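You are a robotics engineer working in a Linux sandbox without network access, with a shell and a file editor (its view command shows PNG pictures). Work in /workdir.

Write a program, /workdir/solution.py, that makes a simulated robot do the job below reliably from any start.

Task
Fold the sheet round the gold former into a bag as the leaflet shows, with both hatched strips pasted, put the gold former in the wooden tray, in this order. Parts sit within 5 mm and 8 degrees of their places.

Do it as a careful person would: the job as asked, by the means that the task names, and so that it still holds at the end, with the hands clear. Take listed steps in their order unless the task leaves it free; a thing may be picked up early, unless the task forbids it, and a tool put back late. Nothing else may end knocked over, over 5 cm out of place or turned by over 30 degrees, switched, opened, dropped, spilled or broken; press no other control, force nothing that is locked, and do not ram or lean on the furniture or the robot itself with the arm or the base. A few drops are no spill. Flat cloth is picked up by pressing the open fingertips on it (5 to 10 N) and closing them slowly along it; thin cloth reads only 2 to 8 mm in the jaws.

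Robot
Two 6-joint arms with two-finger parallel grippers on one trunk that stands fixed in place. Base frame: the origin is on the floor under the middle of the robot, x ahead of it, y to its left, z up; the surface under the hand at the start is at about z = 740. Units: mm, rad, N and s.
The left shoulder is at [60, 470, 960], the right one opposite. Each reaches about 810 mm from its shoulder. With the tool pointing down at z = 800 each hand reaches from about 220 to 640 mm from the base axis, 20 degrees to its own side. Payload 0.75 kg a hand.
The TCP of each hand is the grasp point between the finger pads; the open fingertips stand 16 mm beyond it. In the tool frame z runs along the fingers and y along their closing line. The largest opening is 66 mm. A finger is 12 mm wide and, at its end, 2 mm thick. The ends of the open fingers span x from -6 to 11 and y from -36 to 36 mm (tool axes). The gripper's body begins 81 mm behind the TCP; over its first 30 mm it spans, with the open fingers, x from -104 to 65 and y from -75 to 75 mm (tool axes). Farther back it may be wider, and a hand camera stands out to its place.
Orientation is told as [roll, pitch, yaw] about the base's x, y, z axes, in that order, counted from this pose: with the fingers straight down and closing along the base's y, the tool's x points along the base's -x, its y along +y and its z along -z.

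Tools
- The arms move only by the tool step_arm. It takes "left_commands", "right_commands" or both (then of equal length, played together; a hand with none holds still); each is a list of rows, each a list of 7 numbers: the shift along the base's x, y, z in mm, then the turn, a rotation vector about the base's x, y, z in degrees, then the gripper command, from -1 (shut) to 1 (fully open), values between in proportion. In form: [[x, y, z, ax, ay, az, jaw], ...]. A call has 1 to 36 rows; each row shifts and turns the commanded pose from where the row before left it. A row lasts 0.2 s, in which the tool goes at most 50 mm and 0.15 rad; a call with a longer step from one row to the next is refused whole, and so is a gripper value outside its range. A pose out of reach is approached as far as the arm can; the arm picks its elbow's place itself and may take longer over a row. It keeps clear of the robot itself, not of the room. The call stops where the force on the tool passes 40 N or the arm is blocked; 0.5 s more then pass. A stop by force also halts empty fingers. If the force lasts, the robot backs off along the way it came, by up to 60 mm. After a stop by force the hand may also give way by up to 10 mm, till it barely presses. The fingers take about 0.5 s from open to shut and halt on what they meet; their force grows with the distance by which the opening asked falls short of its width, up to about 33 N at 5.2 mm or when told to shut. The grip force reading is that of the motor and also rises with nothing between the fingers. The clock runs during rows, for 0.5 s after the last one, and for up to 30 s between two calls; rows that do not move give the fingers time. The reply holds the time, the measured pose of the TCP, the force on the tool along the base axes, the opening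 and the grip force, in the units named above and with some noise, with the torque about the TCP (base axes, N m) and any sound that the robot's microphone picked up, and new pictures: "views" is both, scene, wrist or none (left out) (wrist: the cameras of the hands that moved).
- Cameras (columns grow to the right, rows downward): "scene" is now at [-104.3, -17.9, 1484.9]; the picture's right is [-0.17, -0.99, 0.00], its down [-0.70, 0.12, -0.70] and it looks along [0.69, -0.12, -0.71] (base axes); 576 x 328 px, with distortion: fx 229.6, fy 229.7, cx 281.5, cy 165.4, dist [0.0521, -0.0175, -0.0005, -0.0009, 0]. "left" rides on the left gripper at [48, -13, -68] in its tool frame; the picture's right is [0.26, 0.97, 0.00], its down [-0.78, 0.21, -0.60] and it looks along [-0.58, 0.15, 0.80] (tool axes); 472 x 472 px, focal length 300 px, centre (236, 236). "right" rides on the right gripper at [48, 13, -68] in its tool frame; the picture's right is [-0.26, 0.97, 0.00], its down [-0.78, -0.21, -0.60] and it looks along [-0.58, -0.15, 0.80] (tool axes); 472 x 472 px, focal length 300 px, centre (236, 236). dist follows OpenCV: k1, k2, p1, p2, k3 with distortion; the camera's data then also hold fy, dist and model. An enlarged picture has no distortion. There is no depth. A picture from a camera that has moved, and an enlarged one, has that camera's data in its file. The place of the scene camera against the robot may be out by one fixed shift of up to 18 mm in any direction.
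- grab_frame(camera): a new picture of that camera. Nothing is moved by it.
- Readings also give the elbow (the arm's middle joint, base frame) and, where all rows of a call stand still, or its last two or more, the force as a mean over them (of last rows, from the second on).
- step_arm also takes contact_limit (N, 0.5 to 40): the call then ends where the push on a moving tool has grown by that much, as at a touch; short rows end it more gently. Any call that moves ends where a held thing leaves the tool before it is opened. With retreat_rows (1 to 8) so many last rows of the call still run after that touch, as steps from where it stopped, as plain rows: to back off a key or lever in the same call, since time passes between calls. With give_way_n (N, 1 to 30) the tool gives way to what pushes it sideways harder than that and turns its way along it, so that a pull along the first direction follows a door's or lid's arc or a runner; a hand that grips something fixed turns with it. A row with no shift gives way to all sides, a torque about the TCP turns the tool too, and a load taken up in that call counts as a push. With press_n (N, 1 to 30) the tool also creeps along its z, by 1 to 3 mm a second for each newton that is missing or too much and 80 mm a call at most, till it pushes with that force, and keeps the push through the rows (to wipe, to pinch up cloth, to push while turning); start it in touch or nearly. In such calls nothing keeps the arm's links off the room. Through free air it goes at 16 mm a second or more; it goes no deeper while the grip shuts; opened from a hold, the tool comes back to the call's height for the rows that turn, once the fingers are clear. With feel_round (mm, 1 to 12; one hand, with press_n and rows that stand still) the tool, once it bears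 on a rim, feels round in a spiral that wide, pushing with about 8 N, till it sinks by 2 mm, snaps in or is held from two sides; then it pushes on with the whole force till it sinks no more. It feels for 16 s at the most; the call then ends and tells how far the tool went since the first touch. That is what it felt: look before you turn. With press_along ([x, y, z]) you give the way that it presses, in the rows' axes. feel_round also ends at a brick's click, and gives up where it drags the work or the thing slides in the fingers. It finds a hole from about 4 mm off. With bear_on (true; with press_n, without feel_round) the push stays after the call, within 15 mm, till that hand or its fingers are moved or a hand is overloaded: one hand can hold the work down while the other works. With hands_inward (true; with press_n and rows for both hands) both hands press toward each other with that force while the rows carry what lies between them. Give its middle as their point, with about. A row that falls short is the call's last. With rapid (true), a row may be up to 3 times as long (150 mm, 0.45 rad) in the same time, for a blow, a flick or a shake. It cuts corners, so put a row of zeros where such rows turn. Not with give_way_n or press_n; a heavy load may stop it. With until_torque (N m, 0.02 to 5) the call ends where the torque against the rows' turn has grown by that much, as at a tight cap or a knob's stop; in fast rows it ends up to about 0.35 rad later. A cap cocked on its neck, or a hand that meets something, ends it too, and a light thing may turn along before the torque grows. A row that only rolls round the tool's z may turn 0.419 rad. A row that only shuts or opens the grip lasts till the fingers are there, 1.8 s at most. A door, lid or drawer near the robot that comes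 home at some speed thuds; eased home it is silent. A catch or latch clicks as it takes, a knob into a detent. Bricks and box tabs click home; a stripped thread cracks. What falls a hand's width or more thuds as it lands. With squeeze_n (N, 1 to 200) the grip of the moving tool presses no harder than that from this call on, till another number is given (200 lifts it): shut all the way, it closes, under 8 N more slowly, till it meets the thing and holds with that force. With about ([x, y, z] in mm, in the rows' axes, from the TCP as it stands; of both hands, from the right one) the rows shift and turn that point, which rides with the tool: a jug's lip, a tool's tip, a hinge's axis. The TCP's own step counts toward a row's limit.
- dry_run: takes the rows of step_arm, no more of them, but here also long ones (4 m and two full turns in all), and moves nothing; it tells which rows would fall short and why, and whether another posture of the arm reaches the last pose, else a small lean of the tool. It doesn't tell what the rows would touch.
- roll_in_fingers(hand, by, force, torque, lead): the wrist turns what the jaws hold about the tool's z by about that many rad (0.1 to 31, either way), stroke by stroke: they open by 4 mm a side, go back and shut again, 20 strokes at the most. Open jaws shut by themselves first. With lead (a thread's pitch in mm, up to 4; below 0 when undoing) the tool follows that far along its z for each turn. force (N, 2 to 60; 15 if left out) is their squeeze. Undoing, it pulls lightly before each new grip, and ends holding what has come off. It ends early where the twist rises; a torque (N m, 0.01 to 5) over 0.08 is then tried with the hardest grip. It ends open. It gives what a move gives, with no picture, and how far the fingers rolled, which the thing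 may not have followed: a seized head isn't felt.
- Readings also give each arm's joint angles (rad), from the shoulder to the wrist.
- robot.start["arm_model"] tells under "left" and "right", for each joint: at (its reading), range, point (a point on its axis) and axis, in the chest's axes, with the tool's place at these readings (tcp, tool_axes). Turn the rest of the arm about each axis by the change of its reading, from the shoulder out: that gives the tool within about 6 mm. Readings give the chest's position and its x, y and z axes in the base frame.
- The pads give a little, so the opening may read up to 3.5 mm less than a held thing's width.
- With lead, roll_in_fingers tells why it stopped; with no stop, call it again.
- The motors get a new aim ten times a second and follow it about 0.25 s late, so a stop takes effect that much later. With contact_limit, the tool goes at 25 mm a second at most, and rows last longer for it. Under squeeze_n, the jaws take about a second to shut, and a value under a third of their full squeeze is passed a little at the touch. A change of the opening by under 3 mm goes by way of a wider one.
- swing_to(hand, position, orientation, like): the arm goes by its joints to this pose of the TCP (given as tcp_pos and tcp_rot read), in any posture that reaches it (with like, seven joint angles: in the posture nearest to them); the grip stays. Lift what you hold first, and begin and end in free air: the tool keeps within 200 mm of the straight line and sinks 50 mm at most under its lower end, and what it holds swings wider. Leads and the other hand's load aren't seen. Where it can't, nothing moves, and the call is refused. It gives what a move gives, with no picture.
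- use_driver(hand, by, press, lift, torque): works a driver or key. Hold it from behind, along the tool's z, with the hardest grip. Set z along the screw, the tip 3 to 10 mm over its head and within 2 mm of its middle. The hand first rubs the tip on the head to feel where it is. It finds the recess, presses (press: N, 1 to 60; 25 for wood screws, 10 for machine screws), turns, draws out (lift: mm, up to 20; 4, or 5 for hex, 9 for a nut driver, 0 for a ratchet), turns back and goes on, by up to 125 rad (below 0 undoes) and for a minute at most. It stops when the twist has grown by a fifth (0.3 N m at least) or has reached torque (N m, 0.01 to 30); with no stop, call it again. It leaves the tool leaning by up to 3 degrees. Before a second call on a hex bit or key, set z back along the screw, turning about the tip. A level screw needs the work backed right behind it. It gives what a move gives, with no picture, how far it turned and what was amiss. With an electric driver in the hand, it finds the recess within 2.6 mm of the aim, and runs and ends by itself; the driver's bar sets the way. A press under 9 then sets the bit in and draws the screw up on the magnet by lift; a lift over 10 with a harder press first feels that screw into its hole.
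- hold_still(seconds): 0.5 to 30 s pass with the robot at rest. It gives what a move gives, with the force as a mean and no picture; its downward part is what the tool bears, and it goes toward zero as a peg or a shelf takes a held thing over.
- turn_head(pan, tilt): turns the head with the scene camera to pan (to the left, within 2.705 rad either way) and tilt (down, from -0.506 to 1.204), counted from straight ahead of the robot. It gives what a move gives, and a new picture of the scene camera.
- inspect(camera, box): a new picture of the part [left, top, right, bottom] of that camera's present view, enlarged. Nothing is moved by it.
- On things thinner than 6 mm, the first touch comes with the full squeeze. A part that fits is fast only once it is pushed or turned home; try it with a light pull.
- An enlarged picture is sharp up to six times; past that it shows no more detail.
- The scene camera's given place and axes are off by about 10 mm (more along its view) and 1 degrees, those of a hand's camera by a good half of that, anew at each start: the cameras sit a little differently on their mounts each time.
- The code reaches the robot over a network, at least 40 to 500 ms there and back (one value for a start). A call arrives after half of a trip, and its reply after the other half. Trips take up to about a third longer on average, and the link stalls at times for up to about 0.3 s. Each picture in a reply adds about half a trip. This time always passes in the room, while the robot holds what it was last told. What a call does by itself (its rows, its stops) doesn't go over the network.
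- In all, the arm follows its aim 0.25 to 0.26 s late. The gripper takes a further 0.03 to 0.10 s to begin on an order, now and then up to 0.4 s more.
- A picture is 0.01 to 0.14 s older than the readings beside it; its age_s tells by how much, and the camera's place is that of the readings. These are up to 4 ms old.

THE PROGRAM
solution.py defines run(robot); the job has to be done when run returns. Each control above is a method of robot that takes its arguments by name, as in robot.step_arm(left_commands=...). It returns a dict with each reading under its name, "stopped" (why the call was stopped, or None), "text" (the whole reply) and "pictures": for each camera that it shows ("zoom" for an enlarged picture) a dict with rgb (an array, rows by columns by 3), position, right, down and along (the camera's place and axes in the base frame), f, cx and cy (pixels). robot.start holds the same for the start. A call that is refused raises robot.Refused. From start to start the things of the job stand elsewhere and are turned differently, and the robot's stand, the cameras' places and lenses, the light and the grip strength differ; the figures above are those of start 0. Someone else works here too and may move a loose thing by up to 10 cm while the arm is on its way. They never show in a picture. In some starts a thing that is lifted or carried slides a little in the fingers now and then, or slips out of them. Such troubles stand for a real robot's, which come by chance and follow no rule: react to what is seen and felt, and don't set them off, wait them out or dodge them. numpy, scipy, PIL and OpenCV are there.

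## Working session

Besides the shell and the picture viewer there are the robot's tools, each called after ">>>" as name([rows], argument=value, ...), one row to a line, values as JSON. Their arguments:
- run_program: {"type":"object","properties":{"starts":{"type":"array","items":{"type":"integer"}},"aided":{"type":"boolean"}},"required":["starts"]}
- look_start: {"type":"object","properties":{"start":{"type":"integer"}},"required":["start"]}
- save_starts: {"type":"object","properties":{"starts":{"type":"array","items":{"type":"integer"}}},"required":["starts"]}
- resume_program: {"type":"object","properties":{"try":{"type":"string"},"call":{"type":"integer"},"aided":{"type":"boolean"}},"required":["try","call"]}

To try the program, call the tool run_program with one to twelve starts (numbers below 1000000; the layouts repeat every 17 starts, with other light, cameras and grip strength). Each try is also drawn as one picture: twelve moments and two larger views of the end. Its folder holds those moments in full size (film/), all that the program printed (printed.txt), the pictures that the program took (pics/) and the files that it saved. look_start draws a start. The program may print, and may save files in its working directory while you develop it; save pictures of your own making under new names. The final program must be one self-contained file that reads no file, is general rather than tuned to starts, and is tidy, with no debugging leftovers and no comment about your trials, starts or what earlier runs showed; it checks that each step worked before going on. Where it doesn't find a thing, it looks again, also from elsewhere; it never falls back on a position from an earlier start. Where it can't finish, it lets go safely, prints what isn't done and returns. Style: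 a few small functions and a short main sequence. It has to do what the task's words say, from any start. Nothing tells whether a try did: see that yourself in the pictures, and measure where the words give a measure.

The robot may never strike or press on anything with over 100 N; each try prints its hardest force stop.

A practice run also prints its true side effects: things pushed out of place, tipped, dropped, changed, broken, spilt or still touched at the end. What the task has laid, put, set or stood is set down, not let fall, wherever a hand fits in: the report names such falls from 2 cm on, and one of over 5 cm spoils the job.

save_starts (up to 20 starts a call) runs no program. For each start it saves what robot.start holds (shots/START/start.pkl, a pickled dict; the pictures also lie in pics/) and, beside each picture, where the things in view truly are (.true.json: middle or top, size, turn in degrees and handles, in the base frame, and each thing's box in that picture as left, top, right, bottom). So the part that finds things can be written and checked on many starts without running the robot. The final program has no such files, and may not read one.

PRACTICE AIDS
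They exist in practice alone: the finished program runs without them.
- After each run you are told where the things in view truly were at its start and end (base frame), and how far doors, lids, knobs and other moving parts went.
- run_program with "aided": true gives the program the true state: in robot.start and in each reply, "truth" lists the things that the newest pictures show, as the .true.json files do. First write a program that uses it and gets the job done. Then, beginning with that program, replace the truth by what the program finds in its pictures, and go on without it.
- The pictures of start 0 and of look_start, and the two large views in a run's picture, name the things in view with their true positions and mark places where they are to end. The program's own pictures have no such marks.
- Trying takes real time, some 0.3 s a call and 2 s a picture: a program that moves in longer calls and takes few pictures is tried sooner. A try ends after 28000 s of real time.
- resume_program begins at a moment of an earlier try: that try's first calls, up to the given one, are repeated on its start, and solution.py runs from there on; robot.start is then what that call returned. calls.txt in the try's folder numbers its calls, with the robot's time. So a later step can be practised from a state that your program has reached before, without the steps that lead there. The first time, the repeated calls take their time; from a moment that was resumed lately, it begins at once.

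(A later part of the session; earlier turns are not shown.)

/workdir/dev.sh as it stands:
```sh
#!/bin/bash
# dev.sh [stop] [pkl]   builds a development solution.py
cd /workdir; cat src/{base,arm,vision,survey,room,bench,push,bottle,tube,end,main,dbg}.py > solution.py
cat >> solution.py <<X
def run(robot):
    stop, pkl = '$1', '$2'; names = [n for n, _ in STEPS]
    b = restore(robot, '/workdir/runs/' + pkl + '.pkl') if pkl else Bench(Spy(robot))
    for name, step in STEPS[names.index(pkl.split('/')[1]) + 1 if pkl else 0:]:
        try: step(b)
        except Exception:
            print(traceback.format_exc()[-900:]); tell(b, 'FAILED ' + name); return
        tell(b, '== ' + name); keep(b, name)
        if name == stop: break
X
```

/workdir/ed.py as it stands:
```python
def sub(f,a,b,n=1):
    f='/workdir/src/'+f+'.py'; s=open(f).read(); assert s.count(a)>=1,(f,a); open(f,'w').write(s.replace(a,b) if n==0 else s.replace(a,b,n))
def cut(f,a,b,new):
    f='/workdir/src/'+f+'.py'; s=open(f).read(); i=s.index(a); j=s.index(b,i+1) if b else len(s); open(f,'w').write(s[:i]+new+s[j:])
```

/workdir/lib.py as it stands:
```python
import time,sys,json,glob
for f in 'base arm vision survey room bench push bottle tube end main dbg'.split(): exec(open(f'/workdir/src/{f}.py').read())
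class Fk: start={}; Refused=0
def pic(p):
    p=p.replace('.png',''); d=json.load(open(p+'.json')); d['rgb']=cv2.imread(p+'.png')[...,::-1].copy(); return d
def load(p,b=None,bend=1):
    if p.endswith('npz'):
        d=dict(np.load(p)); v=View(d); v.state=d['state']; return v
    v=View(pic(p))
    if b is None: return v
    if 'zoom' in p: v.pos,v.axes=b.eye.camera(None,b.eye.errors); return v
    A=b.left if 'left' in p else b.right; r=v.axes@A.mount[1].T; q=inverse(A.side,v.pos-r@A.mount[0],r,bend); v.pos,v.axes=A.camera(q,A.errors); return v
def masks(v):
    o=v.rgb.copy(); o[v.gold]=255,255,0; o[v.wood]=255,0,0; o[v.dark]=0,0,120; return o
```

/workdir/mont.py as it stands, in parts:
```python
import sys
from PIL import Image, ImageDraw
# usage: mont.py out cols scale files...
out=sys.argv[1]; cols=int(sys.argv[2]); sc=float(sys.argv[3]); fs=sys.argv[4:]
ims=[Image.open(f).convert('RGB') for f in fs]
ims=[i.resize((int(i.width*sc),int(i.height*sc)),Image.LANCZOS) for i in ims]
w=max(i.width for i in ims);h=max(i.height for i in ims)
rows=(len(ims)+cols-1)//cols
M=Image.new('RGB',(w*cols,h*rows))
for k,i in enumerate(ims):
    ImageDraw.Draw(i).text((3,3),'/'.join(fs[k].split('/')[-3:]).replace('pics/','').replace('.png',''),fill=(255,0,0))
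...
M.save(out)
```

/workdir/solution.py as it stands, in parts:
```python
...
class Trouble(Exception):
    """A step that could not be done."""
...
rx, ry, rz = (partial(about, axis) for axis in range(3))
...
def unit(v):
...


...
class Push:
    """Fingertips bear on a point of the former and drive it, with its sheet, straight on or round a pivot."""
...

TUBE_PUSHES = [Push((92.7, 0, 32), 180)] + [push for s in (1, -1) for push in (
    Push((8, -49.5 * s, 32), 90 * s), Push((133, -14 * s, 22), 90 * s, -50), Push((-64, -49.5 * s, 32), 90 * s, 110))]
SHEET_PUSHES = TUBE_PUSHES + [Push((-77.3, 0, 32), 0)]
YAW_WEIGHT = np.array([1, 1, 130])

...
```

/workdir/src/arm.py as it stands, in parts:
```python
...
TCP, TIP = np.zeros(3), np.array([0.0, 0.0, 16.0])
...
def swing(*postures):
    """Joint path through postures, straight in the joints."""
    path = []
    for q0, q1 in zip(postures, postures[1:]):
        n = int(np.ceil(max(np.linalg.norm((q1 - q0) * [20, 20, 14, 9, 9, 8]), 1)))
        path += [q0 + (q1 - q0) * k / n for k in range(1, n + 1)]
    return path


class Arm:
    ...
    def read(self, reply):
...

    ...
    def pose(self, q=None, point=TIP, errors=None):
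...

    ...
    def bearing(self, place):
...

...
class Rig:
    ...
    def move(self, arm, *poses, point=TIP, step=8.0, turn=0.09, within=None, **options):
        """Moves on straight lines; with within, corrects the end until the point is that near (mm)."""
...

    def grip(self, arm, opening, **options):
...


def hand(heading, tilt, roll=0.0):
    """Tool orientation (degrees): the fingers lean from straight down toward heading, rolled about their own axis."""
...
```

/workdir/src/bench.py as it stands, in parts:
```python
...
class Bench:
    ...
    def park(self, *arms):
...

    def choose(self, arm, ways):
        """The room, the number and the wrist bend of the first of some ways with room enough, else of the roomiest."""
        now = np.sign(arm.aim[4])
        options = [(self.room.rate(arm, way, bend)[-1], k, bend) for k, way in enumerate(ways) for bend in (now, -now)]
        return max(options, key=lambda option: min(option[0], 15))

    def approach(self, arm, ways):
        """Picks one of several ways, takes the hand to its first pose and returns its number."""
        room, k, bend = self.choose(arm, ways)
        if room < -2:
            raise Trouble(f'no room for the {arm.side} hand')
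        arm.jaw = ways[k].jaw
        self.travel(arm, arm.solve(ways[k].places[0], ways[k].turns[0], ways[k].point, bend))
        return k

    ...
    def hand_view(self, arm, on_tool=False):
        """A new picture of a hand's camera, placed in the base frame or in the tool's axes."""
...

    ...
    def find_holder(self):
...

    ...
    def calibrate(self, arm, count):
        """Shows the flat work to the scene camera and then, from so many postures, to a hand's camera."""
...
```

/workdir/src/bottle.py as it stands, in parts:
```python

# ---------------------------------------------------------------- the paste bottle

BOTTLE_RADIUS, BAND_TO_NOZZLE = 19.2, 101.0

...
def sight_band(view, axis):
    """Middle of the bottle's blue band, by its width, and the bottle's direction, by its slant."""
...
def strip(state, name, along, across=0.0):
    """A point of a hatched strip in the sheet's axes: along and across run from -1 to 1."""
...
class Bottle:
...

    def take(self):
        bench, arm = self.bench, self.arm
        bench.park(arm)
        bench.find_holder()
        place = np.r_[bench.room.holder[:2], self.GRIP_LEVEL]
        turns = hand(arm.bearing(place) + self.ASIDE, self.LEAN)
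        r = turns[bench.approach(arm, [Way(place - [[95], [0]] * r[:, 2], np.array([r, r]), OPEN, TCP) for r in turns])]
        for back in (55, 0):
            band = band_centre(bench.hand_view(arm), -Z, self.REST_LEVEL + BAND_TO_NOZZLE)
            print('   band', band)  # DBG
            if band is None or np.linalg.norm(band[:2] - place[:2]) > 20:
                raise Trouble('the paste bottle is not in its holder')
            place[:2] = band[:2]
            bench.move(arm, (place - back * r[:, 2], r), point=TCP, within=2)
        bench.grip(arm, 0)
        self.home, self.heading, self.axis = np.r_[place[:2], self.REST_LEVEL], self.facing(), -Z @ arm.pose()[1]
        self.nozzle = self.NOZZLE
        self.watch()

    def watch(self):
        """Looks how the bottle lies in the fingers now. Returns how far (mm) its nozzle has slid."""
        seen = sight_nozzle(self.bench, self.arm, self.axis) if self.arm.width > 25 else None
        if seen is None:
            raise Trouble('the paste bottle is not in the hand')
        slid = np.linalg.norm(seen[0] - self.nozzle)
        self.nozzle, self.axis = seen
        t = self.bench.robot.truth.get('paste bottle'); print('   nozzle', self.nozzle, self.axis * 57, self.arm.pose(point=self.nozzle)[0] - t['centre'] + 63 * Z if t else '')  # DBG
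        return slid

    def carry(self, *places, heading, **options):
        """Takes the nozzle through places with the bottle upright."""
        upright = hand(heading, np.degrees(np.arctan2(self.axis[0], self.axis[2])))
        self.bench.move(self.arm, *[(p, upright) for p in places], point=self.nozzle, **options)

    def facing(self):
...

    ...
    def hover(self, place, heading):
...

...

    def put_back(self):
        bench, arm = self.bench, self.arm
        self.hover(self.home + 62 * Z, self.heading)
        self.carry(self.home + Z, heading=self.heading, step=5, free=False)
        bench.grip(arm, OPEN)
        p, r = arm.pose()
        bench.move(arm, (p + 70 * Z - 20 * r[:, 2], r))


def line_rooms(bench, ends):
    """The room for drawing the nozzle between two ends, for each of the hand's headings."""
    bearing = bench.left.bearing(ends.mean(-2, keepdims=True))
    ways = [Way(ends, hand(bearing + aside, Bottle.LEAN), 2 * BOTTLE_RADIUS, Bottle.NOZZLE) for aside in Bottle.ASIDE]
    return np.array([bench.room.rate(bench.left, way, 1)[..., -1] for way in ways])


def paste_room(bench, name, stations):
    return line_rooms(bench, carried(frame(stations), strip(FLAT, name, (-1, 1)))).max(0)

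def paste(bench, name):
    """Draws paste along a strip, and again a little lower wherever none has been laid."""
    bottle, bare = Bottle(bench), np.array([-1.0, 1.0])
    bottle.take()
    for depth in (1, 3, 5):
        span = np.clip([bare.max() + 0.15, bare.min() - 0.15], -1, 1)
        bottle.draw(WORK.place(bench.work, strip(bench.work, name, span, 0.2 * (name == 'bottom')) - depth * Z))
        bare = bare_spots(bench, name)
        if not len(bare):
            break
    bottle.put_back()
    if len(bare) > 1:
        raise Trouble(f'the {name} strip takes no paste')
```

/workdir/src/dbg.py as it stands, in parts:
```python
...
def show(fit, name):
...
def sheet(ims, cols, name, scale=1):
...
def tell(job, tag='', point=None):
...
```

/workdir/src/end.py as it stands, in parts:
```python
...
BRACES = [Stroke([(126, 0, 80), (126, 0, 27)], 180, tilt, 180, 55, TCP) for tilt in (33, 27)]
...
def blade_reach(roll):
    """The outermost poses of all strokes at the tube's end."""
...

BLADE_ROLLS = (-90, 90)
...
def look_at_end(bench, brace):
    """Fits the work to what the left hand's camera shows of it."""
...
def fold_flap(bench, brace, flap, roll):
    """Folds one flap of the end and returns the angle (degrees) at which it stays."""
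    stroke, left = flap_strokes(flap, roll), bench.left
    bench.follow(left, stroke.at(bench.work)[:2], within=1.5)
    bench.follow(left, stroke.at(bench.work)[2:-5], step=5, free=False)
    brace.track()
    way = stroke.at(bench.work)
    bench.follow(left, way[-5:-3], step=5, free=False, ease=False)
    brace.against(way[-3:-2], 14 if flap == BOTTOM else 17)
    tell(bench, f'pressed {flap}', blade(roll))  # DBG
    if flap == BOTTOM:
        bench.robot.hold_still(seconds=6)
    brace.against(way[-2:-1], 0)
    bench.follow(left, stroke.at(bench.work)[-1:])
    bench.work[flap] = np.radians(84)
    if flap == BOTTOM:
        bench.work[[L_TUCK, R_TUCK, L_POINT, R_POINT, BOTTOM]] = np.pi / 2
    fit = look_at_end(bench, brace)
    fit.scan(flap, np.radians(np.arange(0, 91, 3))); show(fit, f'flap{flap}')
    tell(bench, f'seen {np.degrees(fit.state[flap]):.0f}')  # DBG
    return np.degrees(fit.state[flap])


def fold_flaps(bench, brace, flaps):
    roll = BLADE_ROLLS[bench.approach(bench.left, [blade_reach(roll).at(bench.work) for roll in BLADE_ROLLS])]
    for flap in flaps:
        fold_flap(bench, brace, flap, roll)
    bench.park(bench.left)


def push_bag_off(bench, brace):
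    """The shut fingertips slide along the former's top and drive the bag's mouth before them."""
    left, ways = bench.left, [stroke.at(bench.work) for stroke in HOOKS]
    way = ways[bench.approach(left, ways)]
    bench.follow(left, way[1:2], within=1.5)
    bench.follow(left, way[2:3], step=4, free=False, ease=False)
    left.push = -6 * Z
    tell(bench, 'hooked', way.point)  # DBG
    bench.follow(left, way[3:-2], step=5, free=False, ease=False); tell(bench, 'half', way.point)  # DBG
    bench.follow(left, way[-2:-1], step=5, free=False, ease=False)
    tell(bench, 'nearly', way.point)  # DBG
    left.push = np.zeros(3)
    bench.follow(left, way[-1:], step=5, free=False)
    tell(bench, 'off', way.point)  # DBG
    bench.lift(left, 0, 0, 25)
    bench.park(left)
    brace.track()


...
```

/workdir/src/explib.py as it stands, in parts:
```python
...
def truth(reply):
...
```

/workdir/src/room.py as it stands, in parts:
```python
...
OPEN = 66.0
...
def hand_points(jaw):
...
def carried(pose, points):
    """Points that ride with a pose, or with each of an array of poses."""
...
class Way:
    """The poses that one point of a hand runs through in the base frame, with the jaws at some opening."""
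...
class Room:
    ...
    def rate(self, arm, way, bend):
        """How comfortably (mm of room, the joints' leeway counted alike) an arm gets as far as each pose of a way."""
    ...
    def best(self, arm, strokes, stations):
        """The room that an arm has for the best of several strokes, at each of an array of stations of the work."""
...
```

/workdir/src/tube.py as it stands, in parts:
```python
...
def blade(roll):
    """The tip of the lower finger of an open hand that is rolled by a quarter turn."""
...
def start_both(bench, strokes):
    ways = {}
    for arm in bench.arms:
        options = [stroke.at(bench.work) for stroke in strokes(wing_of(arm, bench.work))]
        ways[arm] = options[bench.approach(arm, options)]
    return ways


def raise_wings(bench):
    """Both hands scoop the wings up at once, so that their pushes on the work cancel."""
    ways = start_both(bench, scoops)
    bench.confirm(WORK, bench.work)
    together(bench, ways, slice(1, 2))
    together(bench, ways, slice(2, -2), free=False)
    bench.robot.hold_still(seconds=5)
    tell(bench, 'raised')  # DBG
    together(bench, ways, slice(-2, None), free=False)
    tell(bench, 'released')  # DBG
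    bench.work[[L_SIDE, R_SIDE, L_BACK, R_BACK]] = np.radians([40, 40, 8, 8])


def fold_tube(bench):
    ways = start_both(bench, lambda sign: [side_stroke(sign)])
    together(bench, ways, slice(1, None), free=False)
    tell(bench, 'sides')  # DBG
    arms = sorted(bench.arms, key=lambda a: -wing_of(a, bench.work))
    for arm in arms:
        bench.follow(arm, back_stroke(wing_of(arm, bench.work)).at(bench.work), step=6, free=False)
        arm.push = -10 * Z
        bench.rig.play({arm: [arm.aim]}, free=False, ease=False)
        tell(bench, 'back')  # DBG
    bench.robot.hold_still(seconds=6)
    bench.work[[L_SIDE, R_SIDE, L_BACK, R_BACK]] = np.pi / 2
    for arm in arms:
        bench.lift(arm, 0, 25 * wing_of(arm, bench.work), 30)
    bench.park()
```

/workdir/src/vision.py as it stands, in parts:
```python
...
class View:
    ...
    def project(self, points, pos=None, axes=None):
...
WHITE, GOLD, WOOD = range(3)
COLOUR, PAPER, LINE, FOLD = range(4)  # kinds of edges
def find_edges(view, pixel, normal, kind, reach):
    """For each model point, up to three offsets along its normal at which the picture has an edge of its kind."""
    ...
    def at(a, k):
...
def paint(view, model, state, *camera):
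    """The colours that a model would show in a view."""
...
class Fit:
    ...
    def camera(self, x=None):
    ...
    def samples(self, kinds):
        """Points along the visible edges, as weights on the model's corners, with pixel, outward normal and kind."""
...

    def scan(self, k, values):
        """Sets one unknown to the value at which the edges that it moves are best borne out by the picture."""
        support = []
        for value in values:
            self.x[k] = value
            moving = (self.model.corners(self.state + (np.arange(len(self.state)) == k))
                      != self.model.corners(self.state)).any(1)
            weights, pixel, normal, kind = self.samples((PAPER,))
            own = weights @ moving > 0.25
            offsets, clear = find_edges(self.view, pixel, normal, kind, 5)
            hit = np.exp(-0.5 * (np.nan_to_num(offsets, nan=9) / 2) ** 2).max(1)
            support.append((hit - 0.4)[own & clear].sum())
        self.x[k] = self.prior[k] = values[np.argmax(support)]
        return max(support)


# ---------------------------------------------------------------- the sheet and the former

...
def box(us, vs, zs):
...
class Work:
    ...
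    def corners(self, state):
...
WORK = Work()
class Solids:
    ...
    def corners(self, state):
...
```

View /workdir/m.png

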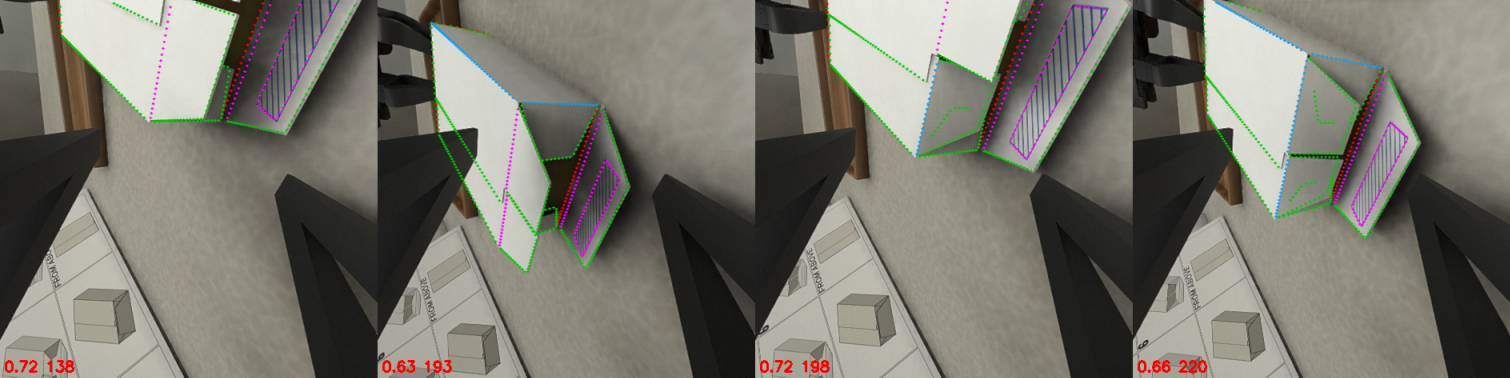

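```bash
cd /workdir && cat > e.py <<'EOF'
from ed import *
cut('bottle','    def take(self):','    def carry(','''    def take(self):
        bench, arm = self.bench, self.arm
        place = np.r_[bench.room.holder[:2], self.GRIP_LEVEL]
        turns = hand(arm.bearing(place) + self.ASIDE, self.LEAN)
        ways = [Way(place - [[55], [0]] * r[:, 2], np.array([r, r]), OPEN, TCP) for r in turns]
        r = turns[bench.approach(arm, ways, bends=(1,))]
        band = sight_band(bench.hand_view(arm), -Z)[0]
        print('   band', band)  # DBG
        if np.linalg.norm(band[:2] - place[:2]) > 22:
            raise Trouble('the paste bottle is not in its holder')
        bench.move(arm, (np.r_[band[:2], self.GRIP_LEVEL], r), point=TCP, within=2)
        bench.grip(arm, 0)
        self.heading, self.nozzle, self.axis = self.facing(), self.NOZZLE, unit(self.NOZZLE)
        self.watch()
        self.home = np.r_[arm.pose(point=self.nozzle - 32 * self.axis)[0][:2], self.level()]

    def level(self):
        return self.arm.pose(point=self.nozzle)[0][2]

    def watch(self):
        """Looks how the bottle lies in the fingers now. Returns how far (mm) its nozzle has slid."""
        band, axis = sight_band(self.bench.hand_view(self.arm, on_tool=True), self.axis)
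        if self.arm.width < 25 or np.linalg.norm(np.cross(band, axis)) > 20:
            raise Trouble('the paste bottle is not in the hand')
        before, self.nozzle, self.axis = self.nozzle, band + BAND_TO_NOZZLE * axis, axis
        t = self.bench.robot.truth.get('paste bottle'); print('   nozzle', self.nozzle, self.axis * 57, round(self.level()), self.arm.pose(point=self.nozzle)[0] - t['centre'] + 63 * Z if t else '')  # DBG
        return np.linalg.norm(self.nozzle - before)

''')
cut('bottle','    def put_back(self):','def line_rooms','''    def put_back(self):
        """Lowers the bottle into its holder, and stirs it round if its cap stays on the ring in there."""
        bench, arm = self.bench, self.arm
        self.hover(self.home + 62 * Z, self.heading)
        self.carry(self.home, heading=self.heading, step=5, free=False)
        for radius in (3, 5, 7):
            self.watch()
            if self.level() < self.home[2] + 4:
                break
            circle = self.home + radius * rz(np.arange(10) * np.pi / 4)[:, :, 0]
            self.carry(*circle, self.home, heading=self.heading, step=3, free=False)
        bench.grip(arm, OPEN)
        p, r = arm.pose()
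        bench.move(arm, (p + 70 * Z - 20 * r[:, 2], r), step=14)
        print('   back', bench.robot.grab_frame(camera='left') and bench.robot.truth.get('paste bottle'))  # DBG


''')
sub('bottle',"""    bottle.take()
""","""    bench.find_holder()
    bottle.take()
""")
cut('bench','    def choose(','        if room < -2','''    def choose(self, arm, ways, bends=(1, -1)):
        """Room, number and wrist bend of the best of some ways: roomy enough, early in the list, bent as the arm is."""
        options = [(self.room.rate(arm, way, bend)[-1], k, bend) for k, way in enumerate(ways) for bend in bends]
        return max(options, key=lambda o: min(o[0], 15) - o[1] / len(ways) + 1.5 * o[2] * np.sign(arm.aim[4]))

    def approach(self, arm, ways, bends=(1, -1)):
        """Picks one of several ways, takes the hand to its first pose and returns its number."""
        room, k, bend = self.choose(arm, ways, bends)
''')
cut('push','TUBE_PUSHES =','YAW_WEIGHT','''def side_pushes(handle_pivot):
    return [Push((u, v * sign, z), 90 * sign, pivot) for sign in (1, -1)
            for u, v, z, pivot in ((8, -49.5, 32, None), (133, -14, 22, handle_pivot), (-64, -49.5, 32, 110))]


TUBE_PUSHES = [Push((92.7, 0, 32), 180)] + side_pushes(-88)
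SHEET_PUSHES = [Push((92.7, 0, 32), 180)] + side_pushes(-50) + [Push((-77.3, 0, 32), 0)]
''')
sub('arm','[20, 20, 14, 9, 9, 8]','[14, 14, 10, 7.5, 7.5, 7]')
cut('vision','    def scan(','\n\n# ------','''    def scan(self, k, values):
        """The value of one unknown at which the edges that it moves, and the gold that it hides, suit the picture best."""
        view, support = self.view, []
        votes = np.where(view.dark, 0, np.clip((view.yellow - 0.25) / 0.15, -1, 1))
        for value in values:
            self.x[k] = value
            moving = (self.model.corners(self.state + (np.arange(len(self.state)) == k))
                      != self.model.corners(self.state)).any(1)
            weights, pixel, normal, kind = self.samples((PAPER,))
            offsets, clear = find_edges(view, pixel, normal, kind, 5)
            hit = np.exp(-0.5 * (np.nan_to_num(offsets, nan=9) / 2) ** 2).max(1)
            gold = paint(view, self.model, self.state, *self.camera()) == GOLD
            support.append((hit - 0.4)[(weights @ moving > 0.25) & clear].sum() + votes[gold].sum() / 40)
        self.x[k] = self.prior[k] = values[np.argmax(support)]
        print('   scan', k, (support - max(support)).round().astype(int))  # DBG
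        return self.x[k]
''')
cut('end','    fit = look_at_end(bench, brace)\n    fit.scan','def push_bag_off','''    fit = look_at_end(bench, brace)
    angle = np.degrees(fit.scan(flap, np.radians(np.arange(0, 91 if flap == BOTTOM else 85, 6))))
    show(fit, f'flap{flap}'); tell(bench, f'seen {angle:.0f}')  # DBG
    return angle


def fold_flaps(bench, brace, flaps):
    roll = BLADE_ROLLS[bench.approach(bench.left, [blade_reach(roll).at(bench.work) for roll in BLADE_ROLLS])]
    for flap in flaps:
        for _ in range(2):
            if fold_flap(bench, brace, flap, roll) > 63:
                break
    bench.park(bench.left)


''')
sub('end',"""    tell(bench, f'pressed {flap}', blade(roll))  # DBG
""","""    print('   tip', (left.pose(point=np.array(blade(roll)))[0] - bench.at(0, 0, 0)) @ rz(bench.work[YAW]))  # DBG
""")
sub('main',"""    for arm in bench.arms:
        bench.calibrate(arm, 10)
""","""    bench.calibrate(bench.right, 7)
    bench.calibrate(bench.left, 9)
""")
for a in ("    tell(bench, 'raised')  # DBG\n","    tell(bench, 'sides')  # DBG\n","        tell(bench, 'back')  # DBG\n"): sub('tube',a,'')
EOF
python e.py; for k in "0 1 2 3" "4 5 6 7" "8 9 10 11" "12 13 14 15 16"; do python plan1.py $k > "/tmp/p_${k:0:2}.txt" & done; wait; cat /tmp/p_*.txt; nproc
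```

```text
0 [352. 237.   2.] ok 4x8(4) -> [356. 157.   3.] room 19 4s
       ok 5x9(36) 3x5(36) -> [379. 108. -81.] room 20 5s
1 [397. 165.  27.] ok 5x2(0) 0x6(-0) -> [340. 143.  16.] room 15 4s
       ok 5x8(15) 3x6(16) 5x3(18) -> [353. 111. -85.] room 20 7s
2 [ 441.  115. -141.] ok 3x9(6) -> [ 463.   16. -195.] room 20 8s
       ok 2x9(28) 6x8(34) -> [391. -17. -91.] room 20 5s
3 [ 461.  129. -128.] ok 7x10(8) 5x7(20) -> [ 384.   73. -170.] room 20 7s
       ok 2x9(16) 6x4(16) -> [392.  21. -93.] room 20 5s
12 [ 371.  152. -125.] ok 5x3(8) 3x8(17) -> [ 383.   83. -192.] room 11 5s
       ok 2x10(32) 6x7(28) -> [338.  24. -89.] room 15 5s
13 [ 439.  254. -151.] ok 3x6(8) 4x3(6) 7x10(17) -> [ 364.  222. -186.] room 9 9s
       ok 6x3(38) 2x10(8) 6x2(9) -> [398. 197. -98.] room 13 7s
14 [437. 225. 168.] ok 1x9(8) -> [419. 135. 165.] room 15 6s
       ok 2x9(30) 6x6(28) -> [371.  92. 259.] room 20 5s
15 [380.  83.  63.] ok 5x6(3) 3x3(23) -> [386.  93.  10.] room 20 6s
       ok 5x10(29) 3x4(62) -> [399.  36. -75.] room 20 4s
16 [377. 256.  89.] ok 0x12(12) 2x9(-10) 6x5(-1) -> [358. 173. 172.] room 17 4s
       ok 2x11(32) 6x3(34) -> [365. 104. 256.] room 20 2s
4 [348. 166.  -4.] ok 2x2(11) -> [346. 176.  10.] room 9 3s
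       ok 5x8(17) 3x5(6) -> [374. 137. -70.] room 4 6s
5 [410.  79.  70.] ok 2x12(8) 6x5(7) -> [375. 115. 172.] room 20 9s
       ok 2x11(26) 6x6(19) -> [352.  42. 273.] room 19 6s
6 [387. 248. -59.] ok 6x11(-3) -> [337. 145.   3.] room 19 6s
       ok 5x6(19) 3x10(17) -> [421. 152. -91.] room 15 5s
7 [419. 119. -57.] ok 6x3(9) 2x5(29) -> [402. 120. -11.] room 19 9s
       ok 3x3(51) 5x10(52) -> [336. 112. -90.] room 18 4s
8 [ 408.  120. -163.] ok  -> [ 408.  120. -163.] room 8 3s
       ok 2x5(19) 6x5(15) -> [ 378.  100. -105.] room 12 4s
9 [ 359.    3. -164.] ok 4x4(9) -> [ 346.   42. -167.] room 14 5s
       ok 2x7(22) 6x3(22) 2x6(15) -> [406.   4. -70.] room 20 8s
10 [ 481.   98. -145.] ok 5x4(8) 7x7(46) -> [ 402.  102. -170.] room 20 10s
       ok 2x7(36) 6x6(35) -> [371.  71. -92.] room 20 5s
11 [330. 203.  -7.] ok 6x3(12) -> [331. 172.  13.] room 9 2s
       ok 5x9(-1) 3x6(-3) -> [371. 128. -77.] room 8 5s
2
```

```bash
cd /workdir && python -c "
from ed import *
sub('main','''    bench.calibrate(bench.right, 7)
    bench.calibrate(bench.left, 9)''','''    bench.calibrate(bench.left, 9)
    bench.calibrate(bench.right, 7)''')" && ./dev.sh && python -c "import solution"
```

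```text
(no output)
```

>>> run_program(starts=[2], aided=true)

```text
start 2: the program ran to its end; ended at 722 s after 271 calls; force stops 0; side effects: none; picture: runs/050_start2/film.png
truly, at the start (base frame, mm): white scored sheet middle [440.0, 115.0, 740.0], turned 129.0 degrees; gold former middle [415.0, 93.0, 765.0], turned 129.0 degrees; tray top [557.0, -287.0, 745.0], turned -103.0 degrees; white scored sheet right back flap middle [358.0, 214.0, 760.0], turned to 6.4 degrees (shut 90.0, open 0.0); white scored sheet right side flap middle [392.0, 172.0, 746.0], turned to 11.4 degrees (shut 90.0, open 0.0); white scored sheet right point flap middle [434.0, 274.0, 759.0], turned to -0.0 degrees (shut 90.0, open 0.0); paste bottle middle [480.0, 330.0, 821.0], turned -90.0 degrees; white scored sheet right tuck flap middle [464.0, 231.0, 746.0], turned to -0.0 degrees (shut 90.0, open 0.0); white scored sheet left side flap middle [487.0, 56.0, 745.0], turned to 11.4 degrees (shut 90.0, open 0.0); white scored sheet bottom flap middle [520.0, 180.0, 748.0], turned to 19.9 degrees (shut 90.0, open 0.0); white scored sheet left back flap middle [521.0, 15.0, 760.0], turned to 6.4 degrees (shut 90.0, open 0.0); white scored sheet left tuck flap middle [559.0, 116.0, 745.0], turned to -0.0 degrees (shut 90.0, open 0.0); white scored sheet left point flap middle [595.0, 78.0, 759.0], turned to -0.0 degrees (shut 90.0, open 0.0); wooden tray middle [557.0, -287.0, 750.0], turned -103.0 degrees
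truly, at the end (base frame, mm): white scored sheet middle [374.0, 22.0, 740.0], turned 176.0 degrees; gold former middle [371.0, -12.0, 765.0], turned 176.0 degrees; tray top [557.0, -287.0, 745.0], turned -103.0 degrees; paste bottle middle [482.0, 330.0, 821.0], turned -91.0 degrees; wooden tray middle [557.0, -287.0, 750.0], turned -103.0 degrees
truly, parts that move: white scored sheet right back flap turns from 90 (shut) to 0 (open) degrees: 6.4 at the start, 5.6 to 91 on the way, 90.9 at the end; white scored sheet right side flap turns from 90 (shut) to 0 (open) degrees: 11.4 at the start, 9.9 to 90.1 on the way, 90 at the end; white scored sheet right point flap turns from 90 (shut) to 0 (open) degrees: -0 at the start, -0 to 90.6 on the way, 90 at the end; white scored sheet right tuck flap turns from 90 (shut) to 0 (open) degrees: -0 at the start, -0 to 89.9 on the way, 89.2 at the end; white scored sheet left side flap turns from 90 (shut) to 0 (open) degrees: 11.4 at the start, 11.4 to 91.7 on the way, 91.6 at the end; white scored sheet bottom flap turns from 90 (shut) to 0 (open) degrees: 19.9 at the start, 16.4 to 90.5 on the way, 90.5 at the end; white scored sheet left back flap turns from 90 (shut) to 0 (open) degrees: 6.4 at the start, 6.4 to 89.3 on the way, 89.2 at the end; white scored sheet left tuck flap turns from 90 (shut) to 0 (open) degrees: -0 at the start, -0 to 89.8 on the way, 89.2 at the end
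zle [50.3 -0.1 70.7] [30.5 -0.4 48.2] 759 [ 5.3 -5.1  0. ]
   back {'name': 'paste bottle', 'centre': [482.0, 330.0, 821.0], 'size': [38.0, 38.0, 126.0], 'yaw': -91.0, 'tilt': 0, 'foot_top_z': [758.0, 884.0]}
== pasted2 t=593 LS=92 LB=89 RS=90 RB=91 LT=82 RT=83 LP=75 RP=76 B=16 | sheet [-3.8 -2.7  0. ] 1 t0 | former [-5.3 -3.1  0. ] 1 t0  (219)
KEPT pasted2 call 220 t 594.9
   tip [-83.4   1.3  31. ]
   end fit 0.78 217 [ 0.4 -0.1 -0.1] [ 1.2  0.9 -0.4]
   scan 14 [-65 -64 -66 -67 -69 -69 -70 -57 -63 -42 -32 -28 -26 -19 -21   0]
seen 90 t=628 LS=92 LB=89 RS=90 RB=91 LT=89 RT=89 LP=90 RP=90 B=90 | sheet [-4.3 -1.9  1. ] 1 t0 | former [-5.7 -3.3  0. ] 1 t0  (231)
== closed t=638 LS=92 LB=89 RS=90 RB=91 LT=89 RT=89 LP=90 RP=90 B=90 | sheet [-4.3 -1.9  0. ] 1 t0 | former [-4.7 -3.2  0. ] 1 t0  (234)
KEPT closed call 235 t 639.3
hooked t=654 LS=92 LB=89 RS=90 RB=91 LT=89 RT=89 LP=90 RP=90 B=90 | sheet [-4.3 -1.9  0. ] 1 t0 | former [-4.7 -3.2  0. ] 1 t0 tip [86.8  0.7 51.3] (241)
half t=660 LS=92 LB=89 RS=90 RB=91 LT=89 RT=89 LP=90 RP=90 B=90 | sheet [-7.9 -6.2  0. ] 1 t0 | former [-7.5 -6.5  0. ] 1 t0 tip [ 3.2 -2.4 53.1] (243)
nearly t=664 LS=92 LB=89 RS=90 RB=91 LT=89 RT=89 LP=90 RP=90 B=90 | sheet [-7.9 -6.2  0. ] 1 t0 | former [-7.5 -6.5  0. ] 1 t0 tip [-68.8  -2.3  53. ] (245)
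off t=667 LS=92 LB=89 RS=90 RB=91 LT=89 RT=89 LP=90 RP=90 B=90 | sheet [-8.  -5.3  0. ] 1 t0 | former [-6.5 -6.4  0. ] 1 t0 tip [-93.1   0.1  47.2] (247)
== off t=686 LS=92 LB=89 RS=90 RB=91 LT=89 RT=89 LP=90 RP=90 B=90 | sheet [-4.9  0.1  0. ] 1 t0 | former [-4.5 -0.2  0. ] 1 t0  (253)
KEPT off call 254 t 688.1
   search tray 0.94 [ 556.3 -294.7  -15. ] fit 0.85 99 [ 556.8 -293.5  -13.5]
   search former 0.07 [362. -69. -65.]   search former 0.08 [363.4 -66.6 -65. ]   search former 0.0 [0. 0. 0.]   search former 0.0 [0. 0. 0.]   search former 0.0 [0. 0. 0.]   search former 0.1 [373.1 -70.5  50. ]Traceback (most recent call last):
  File "solution.py", line 1748, in run
    try: step(b)
         ~~~~^^^
  File "solution.py", line 1619, in put_former_in_tray
    former = bench.search('former', FORMER, np.zeros(3), ALL_YAWS, 560).state
             ~~~~~~~~~~~~^^^^^^^^^^^^^^^^^^^^^^^^^^^^^^^^^^^^^^^^^^^^^^
  File "solution.py", line 1018, in search
    raise Trouble(f'the {name} is not to be seen')
<run_path>.Trouble: the former is not to be seen

FAILED tray t=722 LS=92 LB=89 RS=90 RB=91 LT=89 RT=89 LP=90 RP=90 B=90 | sheet [-4.9  0.1  0. ] 1 t0 | former [-4.5 -0.2  0. ] 1 t0  (271)
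```

```bash
cd /workdir; cut -c1-200 runs/050_start2/printed.txt | grep -v "^KEPT\|confirm\|search" | head -64; ls runs/050_start2/*T[hon]*.jpg; python mont.py m.png 2 1 runs/050_start2/v241_T*.jpg runs/050_start2/v243_T*.jpg
```

```text
0.77 [-3.7 -4.2  3.9] 0.88 [ 6.4 -0.4  1.4] 0.76 [4.1 4.  4. ] 0.69 [-1.4  1.2  0.4] 0.78 [ 0.7 -0.7  1.3] 0.76 [-0.8 -0.3 -0.6] 0.87 [ 1.  -0.6  0. ] 0.89 [-0.1  0.1 -0.1] 0.81 [ 0.5  0.  -0.5] finge
0.71 [-0.5 12.9  8.3] 0.69 [6.2 3.5 5.2] 0.66 [-0.4  3.8  3.6] 0.91 [ 0.2 -0.4  0.2] 0.91 [-0.1  0.9  0.5] 0.72 [0.3 0.7 3.1] 0.78 [0.5 0.2 1. ] fingers 0.8
== ready t=155 LS=11 LB=6 RS=11 RB=6 LT=-0 RT=-0 LP=-0 RP=-0 B=20 | sheet [-0.9 -6.1  0. ] 0 t0 | former [-1.3 -4.7  0. ] 0 t0  (36)
   stations 20.0 238
   plan 1 [ 463.8   12.  -195.1] [0. 0. 3. 9.]
   pushed by left to [ 463.8   12.  -195.1]
== laid t=189 LS=12 LB=6 RS=12 RB=6 LT=-0 RT=-0 LP=-0 RP=-0 B=20 | sheet [ 3.5 -4.8  0. ] 0 t0 | former [ 4.  -4.2  0. ] 0 t0  (52)
   band [488.2 319.7 852.8]
   nozzle [50.6  0.3 70.2] [31.  -0.3 47.8] 757 [ 3.8 -2.6 -0.7]
   nozzle [49.5 -1.2 70. ] [30.  -0.8 48.5] 834 [ 2.7 -5.9  0.4]
   nozzle [49.6 -1.4 70. ] [30.1 -0.9 48.4] 780 [ 1.5 -5.7  1. ]
   nozzle [50.4 -0.5 69.8] [30.5 -0.6 48.1] 835 [ 4.8 -5.4  0.5]
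   blue [2. 3. 2. 3. 3. 3. 4. 4. 4. 6. 5. 5. 5. 6. 6. 6.] [21. 22. 21. 22. 23. 22. 23. 24. 25. 25. 25. 25. 25. 24. 25. 26.] [1 1 1 1 1 1 1 1 1 1 1 1 1 1 1 1]
   nozzle [50.1 -0.7 70. ] [30.4 -0.7 48.2] 819 [ 3.9 -4.2 -0.2]
   nozzle [50.8  0.  69.7] [31.2 -0.4 47.7] 759 [ 5.5 -5.6 -0.5]
   back {'name': 'paste bottle', 'centre': [482.0, 331.0, 821.0], 'size': [38.0, 38.0, 126.0], 'yaw': -90.0, 'tilt': 0, 'foot_top_z': [758.0, 884.0]}
== pasted t=245 LS=12 LB=6 RS=10 RB=6 LT=-0 RT=-0 LP=-0 RP=-0 B=20 | sheet [ 3.5 -4.8  0. ] 0 t0 | former [ 4.  -4.2  0. ] 0 t0  (80)
released t=278 LS=49 LB=7 RS=48 RB=7 LT=-0 RT=-0 LP=-0 RP=-0 B=20 | sheet [ 2.8 -6.   0. ] 0 t0 | former [ 2.6 -6.7  0. ] 0 t0  (89)
== tube t=334 LS=92 LB=89 RS=90 RB=91 LT=-0 RT=-0 LP=0 RP=-0 B=20 | sheet [ 2.8 -6.   0. ] 0 t0 | former [ 2.6 -6.7  0. ] 0 t0  (102)
   stations 19.889660440533703 66
   plan 2 [379.2  14.4 265.6] [14.7  2.   2.   7. ]
   pushed by left to [470.  -47.7 205.6]
   plan 1 [378.3  13.5 -93.9] [13.6  0.   6.  10. ]
   pushed by right to [378.3  13.5 -93.9]
== turned t=390 LS=92 LB=89 RS=90 RB=91 LT=-0 RT=-0 LP=0 RP=0 B=20 | sheet [-5.3 -1.8  0. ] 0 t0 | former [-4.8 -2.8  0. ] 0 t0  (124)
== held t=405 LS=92 LB=89 RS=90 RB=91 LT=-0 RT=-0 LP=0 RP=0 B=20 | sheet [-5.4 -1.4  1. ] -0 t0 | former [-5.8 -2.5  0. ] -0 t0  (131)
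   tip [-81.5  46.9  24.4]
   end fit 0.71 207 [0.5 0.3 0. ] [ 1.  -0.8 -0.9]
   scan 8 [-64 -55 -48 -41 -33 -26 -20 -17 -14 -14 -12  -9  -4   0  -4]
seen 78 t=430 LS=92 LB=89 RS=90 RB=91 LT=79 RT=-0 LP=0 RP=0 B=20 | sheet [-4.3 -0.8  1. ] -0 t0 | former [-4.8 -2.1  0. ] -0 t0  (141)
   tip [-81.6 -44.5  26.1]
   end fit 0.71 132 [0.6 0.4 0.3] [ 0.7  0.1 -0.8]
   scan 12 [-50 -51 -49 -47 -29 -33 -19 -11  -4  -3  -3  -2  -1   0  -2]
seen 78 t=449 LS=92 LB=89 RS=90 RB=91 LT=78 RT=77 LP=0 RP=0 B=20 | sheet [-4.8 -2.2  1. ] 1 t0 | former [-5.4 -2.5  0. ] 1 t0  (149)
   tip [-82.4  26.   45.9]
   end fit 0.75 246 [ 0.5 -0.1  0.1] [ 1.3  0.2 -0.2]
   scan 9 [-65 -58 -52 -48 -40 -36 -37 -38 -35 -29 -25 -12   0  -3 -14]
seen 72 t=468 LS=92 LB=89 RS=90 RB=91 LT=83 RT=76 LP=77 RP=0 B=20 | sheet [-4.1 -2.4  1. ] 1 t0 | former [-5.7 -2.7  0. ] 1 t0  (159)
   tip [-82.4 -23.9  45.2]
   end fit 0.69 166 [0.5 0.1 0. ] [ 0.7  0.8 -0.7]
   scan 13 [-64 -57 -49 -41 -30 -19 -16 -20 -22 -22 -17 -10   0  -6 -19]
seen 72 t=483 LS=92 LB=89 RS=90 RB=91 LT=82 RT=83 LP=75 RP=77 B=20 | sheet [-3.8 -2.7  1. ] 1 t0 | former [-5.3 -3.1  0. ] 1 t0  (167)
== flaps t=494 LS=92 LB=89 RS=90 RB=91 LT=82 RT=83 LP=75 RP=76 B=20 | sheet [-3.8 -2.7  1. ] 1 t0 | former [-5.3 -3.1  0. ] 1 t0  (170)
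   band [490.1 321.  853.2]
   nozzle [50.3  0.1 71. ] [30.8 -0.3 48. ] 758 [ 3.1 -3.8 -0.1]
   nozzle [49.8 -1.  70.7] [30.2 -0.7 48.3] 834 [ 2.  -5.2  0.4]
   nozzle [49.4 -0.9 70.9] [30.  -0.7 48.4] 766 [ 2.1 -4.9  0.9]
   nozzle [50.2 -0.4 70.4] [30.3 -0.5 48.3] 835 [ 3.5 -4.4  0.1]
   blue [16.  1.  0. -0.  0.  0.] [19. 19. 18. 18. 18. 19.] [1 1 1 1 1 1]
   nozzle [49.8 -1.4 70.5] [30.  -0.9 48.4] 833 [ 1.4 -4.4  1.3]
   nozzle [49.9 -1.5 70.7] [30.2 -1.  48.3] 764 [ 0.8 -3.6  1. ]
   nozzle [50.  -0.9 70.3] [30.  -0.7 48.5] 835 [ 3.8 -5.2  0.4]
   blue [16.  0.  0. -0.  0. -0.] [19. 18. 18. 18. 18. 19.] [1 1 1 1 1 1]
   nozzle [49.9 -1.3 70.4] [30.  -0.9 48.4] 835 [ 2.  -3.7  0.6]
   nozzle [50.2 -1.5 70.6] [30.3 -0.9 48.2] 762 [ 1.5 -3.9  0.1]
   nozzle [49.8 -0.4 70.6] [30.  -0.5 48.5] 835 [ 4.  -5.5  0.5]
   blue [15. -0.  0. -0.  0.  0.] [19. 18. 18. 19. 19. 19.] [1 1 1 1 1 1]
   nozzle [49.9 -0.3 70.7] [30.1 -0.4 48.4] 820 [ 5.2 -5.3 -0.2]
   nozzle [50.3 -0.1 70.7] [30.5 -0.4 48.2] 759 [ 5.3 -5.1  0. ]
   back {'name': 'paste bottle', 'centre': [482.0, 330.0, 821.0], 'size': [38.0, 38.0, 126.0], 'yaw': -91.0, 'tilt': 0, 'foot_top_z': [758.0, 884.0]}
== pasted2 t=593 LS=92 LB=89 RS=90 RB=91 LT=82 RT=83 LP=75 RP=76 B=16 | sheet [-3.8 -2.7  0. ] 1 t0 | former [-5.3 -3.1  0. ] 1 t0  (219)
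   tip [-83.4   1.3  31. ]
   end fit 0.78 217 [ 0.4 -0.1 -0.1] [ 1.2  0.9 -0.4]
   scan 14 [-65 -64 -66 -67 -69 -69 -70 -57 -63 -42 -32 -28 -26 -19 -21   0]
runs/050_start2/v241_Thooked.jpg
runs/050_start2/v243_Thalf.jpg
runs/050_start2/v245_Tnearly.jpg
runs/050_start2/v247_Toff.jpg
```

View /workdir/m.png

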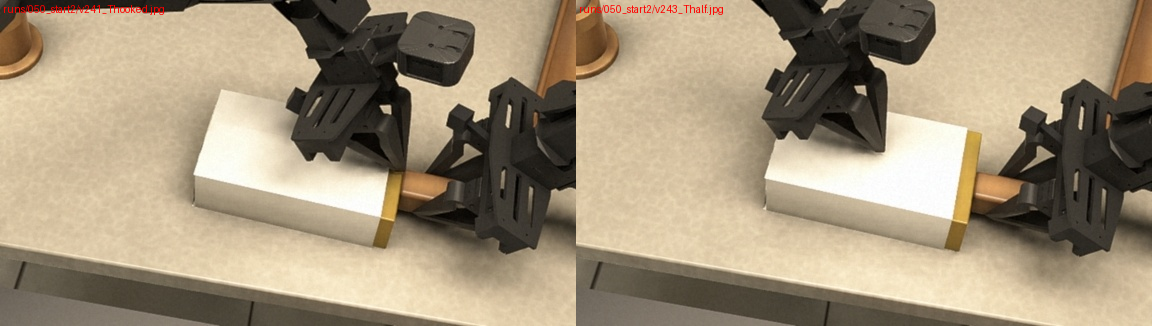

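```bash
cd /workdir && cat > t.py <<'EOF'
exec(open('lib.py').read())
ims=[]
for p in sorted(glob.glob('runs/050_start2/v*paste.npz')):
    v=load(p); c=v.project(WORK.place(v.state,strip(v.state,'bottom' if ims else 'side',0))).astype(int); ims.append(cv2.resize(v.rgb[c[1]-80:c[1]+80,c[0]-80:c[0]+80],None,fx=2.4,fy=2.4))
sheet(ims,4,'m.png')
for br in BRACES:
  R=carried((br.places[1],br.turns[1]),hand_points(28))
  for h,t in ((90,30),(90,40),(90,50),(75,40),(100,40)):
    r=hand(h,t,12); pt=np.array([8,-33.4,16]); p=np.array([85.5,0,49])-r@pt
    print(h,t,round(cdist(R,carried((p,r),hand_points(66))).min()),p+r@(pt*[1,-1,1]),r@[.36,-.1,-1])
EOF
python t.py
```

```text
90 30 6 [ 20.2 -12.   42.1] [ 0.2 -0.8  0.7]
90 40 10 [ 20.2 -10.6  40.1] [ 0.2 -0.9  0.6]
90 50 4 [20.2 -8.9 38.4] [ 0.2 -1.   0.4]
75 40 13 [19.6  6.6 40.1] [-0.1 -0.9  0.6]
100 40 6 [ 23.  -21.8  40.1] [ 0.3 -0.9  0.6]
90 30 9 [ 20.2 -12.   42.1] [ 0.2 -0.8  0.7]
90 40 12 [ 20.2 -10.6  40.1] [ 0.2 -0.9  0.6]
90 50 7 [20.2 -8.9 38.4] [ 0.2 -1.   0.4]
75 40 13 [19.6  6.6 40.1] [-0.1 -0.9  0.6]
100 40 9 [ 23.  -21.8  40.1] [ 0.3 -0.9  0.6]
```

View /workdir/m.png

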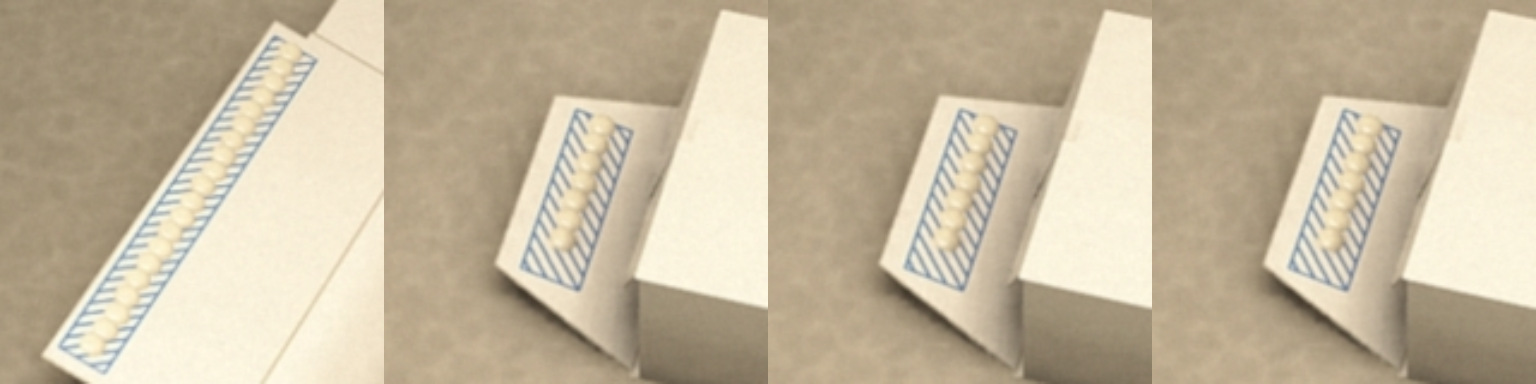

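```bash
cd /workdir && cat > t.py <<'EOF'
exec(open('lib.py').read())
import itertools
def dense(jaw):
    f=[]
    for z in np.linspace(16,-73,14):
        x0,x1=np.interp(-z,[-16,50,73],[-2,-27,-20]),np.interp(-z,[-16,50,73],[7.5,32,25]); y0,y1=np.interp(-z,[-16,42],[0.4,6]),np.interp(-z,[-16,42],[2,27])
        f.append(box(np.linspace(x0,x1,6),np.linspace(y0,y1,4)+jaw/2,[z]))
    f=np.vstack(f); L=np.linspace
    return np.vstack([f,f*[1,-1,1],box(L(-18,25,6),L(-76,76,20),L(-73,-100,4)),box(L(25,65,6),L(-25,25,6),L(-66,-111,6)),box(L(-115,-55,6),L(-25,25,6),L(-93,-140,6)),box(L(-30,30,6),L(-28,28,6),L(-100,-230,12))])
br=BRACES[0]; A=dense(28); B=dense(66)
R=carried((br.places[1],br.turns[1]),A)
for v in (0,-20,-35):
  for h,t,ro in ((90,30,-14),(90,40,-12),(90,50,-10),(75,40,-12),(105,40,-12),(105,50,-12),(90,50,-20)):
    r=hand(h,t,ro); pt=np.array([8,-33.4,16]); p=np.array([86.5,v,49])-r@pt; D=cdist(R,carried((p,r),B)); i,j=np.unravel_index(D.argmin(),D.shape)
    print(v,h,t,ro,round(D.min()),'up',round(cdist(R,carried((p+[-10,0,25],r),B)).min()),A[i],B[j],'other',p+r@(pt*[1,-1,1]),r@[.36,-.1,-1])
EOF
python t.py
```

```text
0 90 30 -14 1 up 7 [ 65.  -5. -66.] [-25.3 -46.  -45.6] other [21.7 14.  57.1] [ 0.  -0.8  0.7]
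0 90 40 -12 3 up 7 [ 65. -25. -75.] [-24.2 -53.  -59.3] other [21.2 10.6 57.9] [ 0.  -0.9  0.5]
0 90 50 -10 5 up 6 [ 57. -25. -66.] [-25.3 -53.  -45.6] other [20.7  7.5 57.9] [ 0.  -1.   0.4]
0 75 40 -12 2 up 10 [ 57. -25. -66.] [-25.3 -60.  -45.6] other [26.1 27.2 57.9] [-0.2 -0.9  0.5]
0 105 40 -12 2 up 2 [ 57. -15. -75.] [-26.3 -53.  -52.5] other [20.6 -6.6 57.9] [ 0.3 -0.9  0.5]
0 105 50 -12 2 up 4 [ 65. -25. -66.] [-26.3 -39.  -52.5] other [21.1 -8.3 59.6] [ 0.3 -1.   0.4]
0 90 50 -20 8 up 2 [ 57. -25. -66.] [-25.3 -46.  -45.6] other [23.7 14.7 66.5] [-0.  -1.   0.4]
-20 90 30 -14 1 up 7 [ 65. -25. -66.] [-25.3 -46.  -45.6] other [21.7 -6.  57.1] [ 0.  -0.8  0.7]
-20 90 40 -12 12 up 9 [ 49. -25. -66.] [-22.7 -58.6 -38.8] other [21.2 -9.4 57.9] [ 0.  -0.9  0.5]
-20 90 50 -10 17 up 15 [ 30.4 -41.  -45.6] [ -9.5 -52.7 -25.1] other [ 20.7 -12.5  57.9] [ 0.  -1.   0.4]
-20 75 40 -12 18 up 15 [ 65. -25. -66.] [-25.3 -46.  -45.6] other [26.1  7.2 57.9] [-0.2 -0.9  0.5]
-20 105 40 -12 3 up 5 [ 49. -25. -66.] [-22.7 -58.6 -38.8] other [ 20.6 -26.6  57.9] [ 0.3 -0.9  0.5]
-20 105 50 -12 5 up 7 [ 25. -68. -82.] [ -9.4 -76.  -73. ] other [ 21.1 -28.3  59.6] [ 0.3 -1.   0.4]
-20 90 50 -20 13 up 16 [ 31.3 -41.  -52.5] [-20.2 -55.7 -31.9] other [23.7 -5.3 66.5] [-0.  -1.   0.4]
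-35 90 30 -14 15 up 15 [ 65. -25. -66.] [-25.3 -46.  -45.6] other [ 21.7 -21.   57.1] [ 0.  -0.8  0.7]
-35 90 40 -12 19 up 21 [ 30.4 -41.  -45.6] [-15.  -49.8 -18.2] other [ 21.2 -24.4  57.9] [ 0.  -0.9  0.5]
-35 90 50 -10 21 up 27 [ 30.4 -41.  -45.6] [-15.  -49.8 -18.2] other [ 20.7 -27.5  57.9] [ 0.  -1.   0.4]
-35 75 40 -12 22 up 26 [ 30.4 -41.  -45.6] [-15.  -49.8 -18.2] other [26.1 -7.8 57.9] [-0.2 -0.9  0.5]
-35 105 40 -12 10 up 15 [ 25. -76. -82.] [ -0.8 -76.  -73. ] other [ 20.6 -41.6  57.9] [ 0.3 -0.9  0.5]
-35 105 50 -12 8 up 21 [ 25. -76. -91.] [-18. -76. -73.] other [ 21.1 -43.3  59.6] [ 0.3 -1.   0.4]
-35 90 50 -20 19 up 29 [ 30.4 -41.  -45.6] [-15.  -49.8 -18.2] other [ 23.7 -20.3  66.5] [-0.  -1.   0.4]
```

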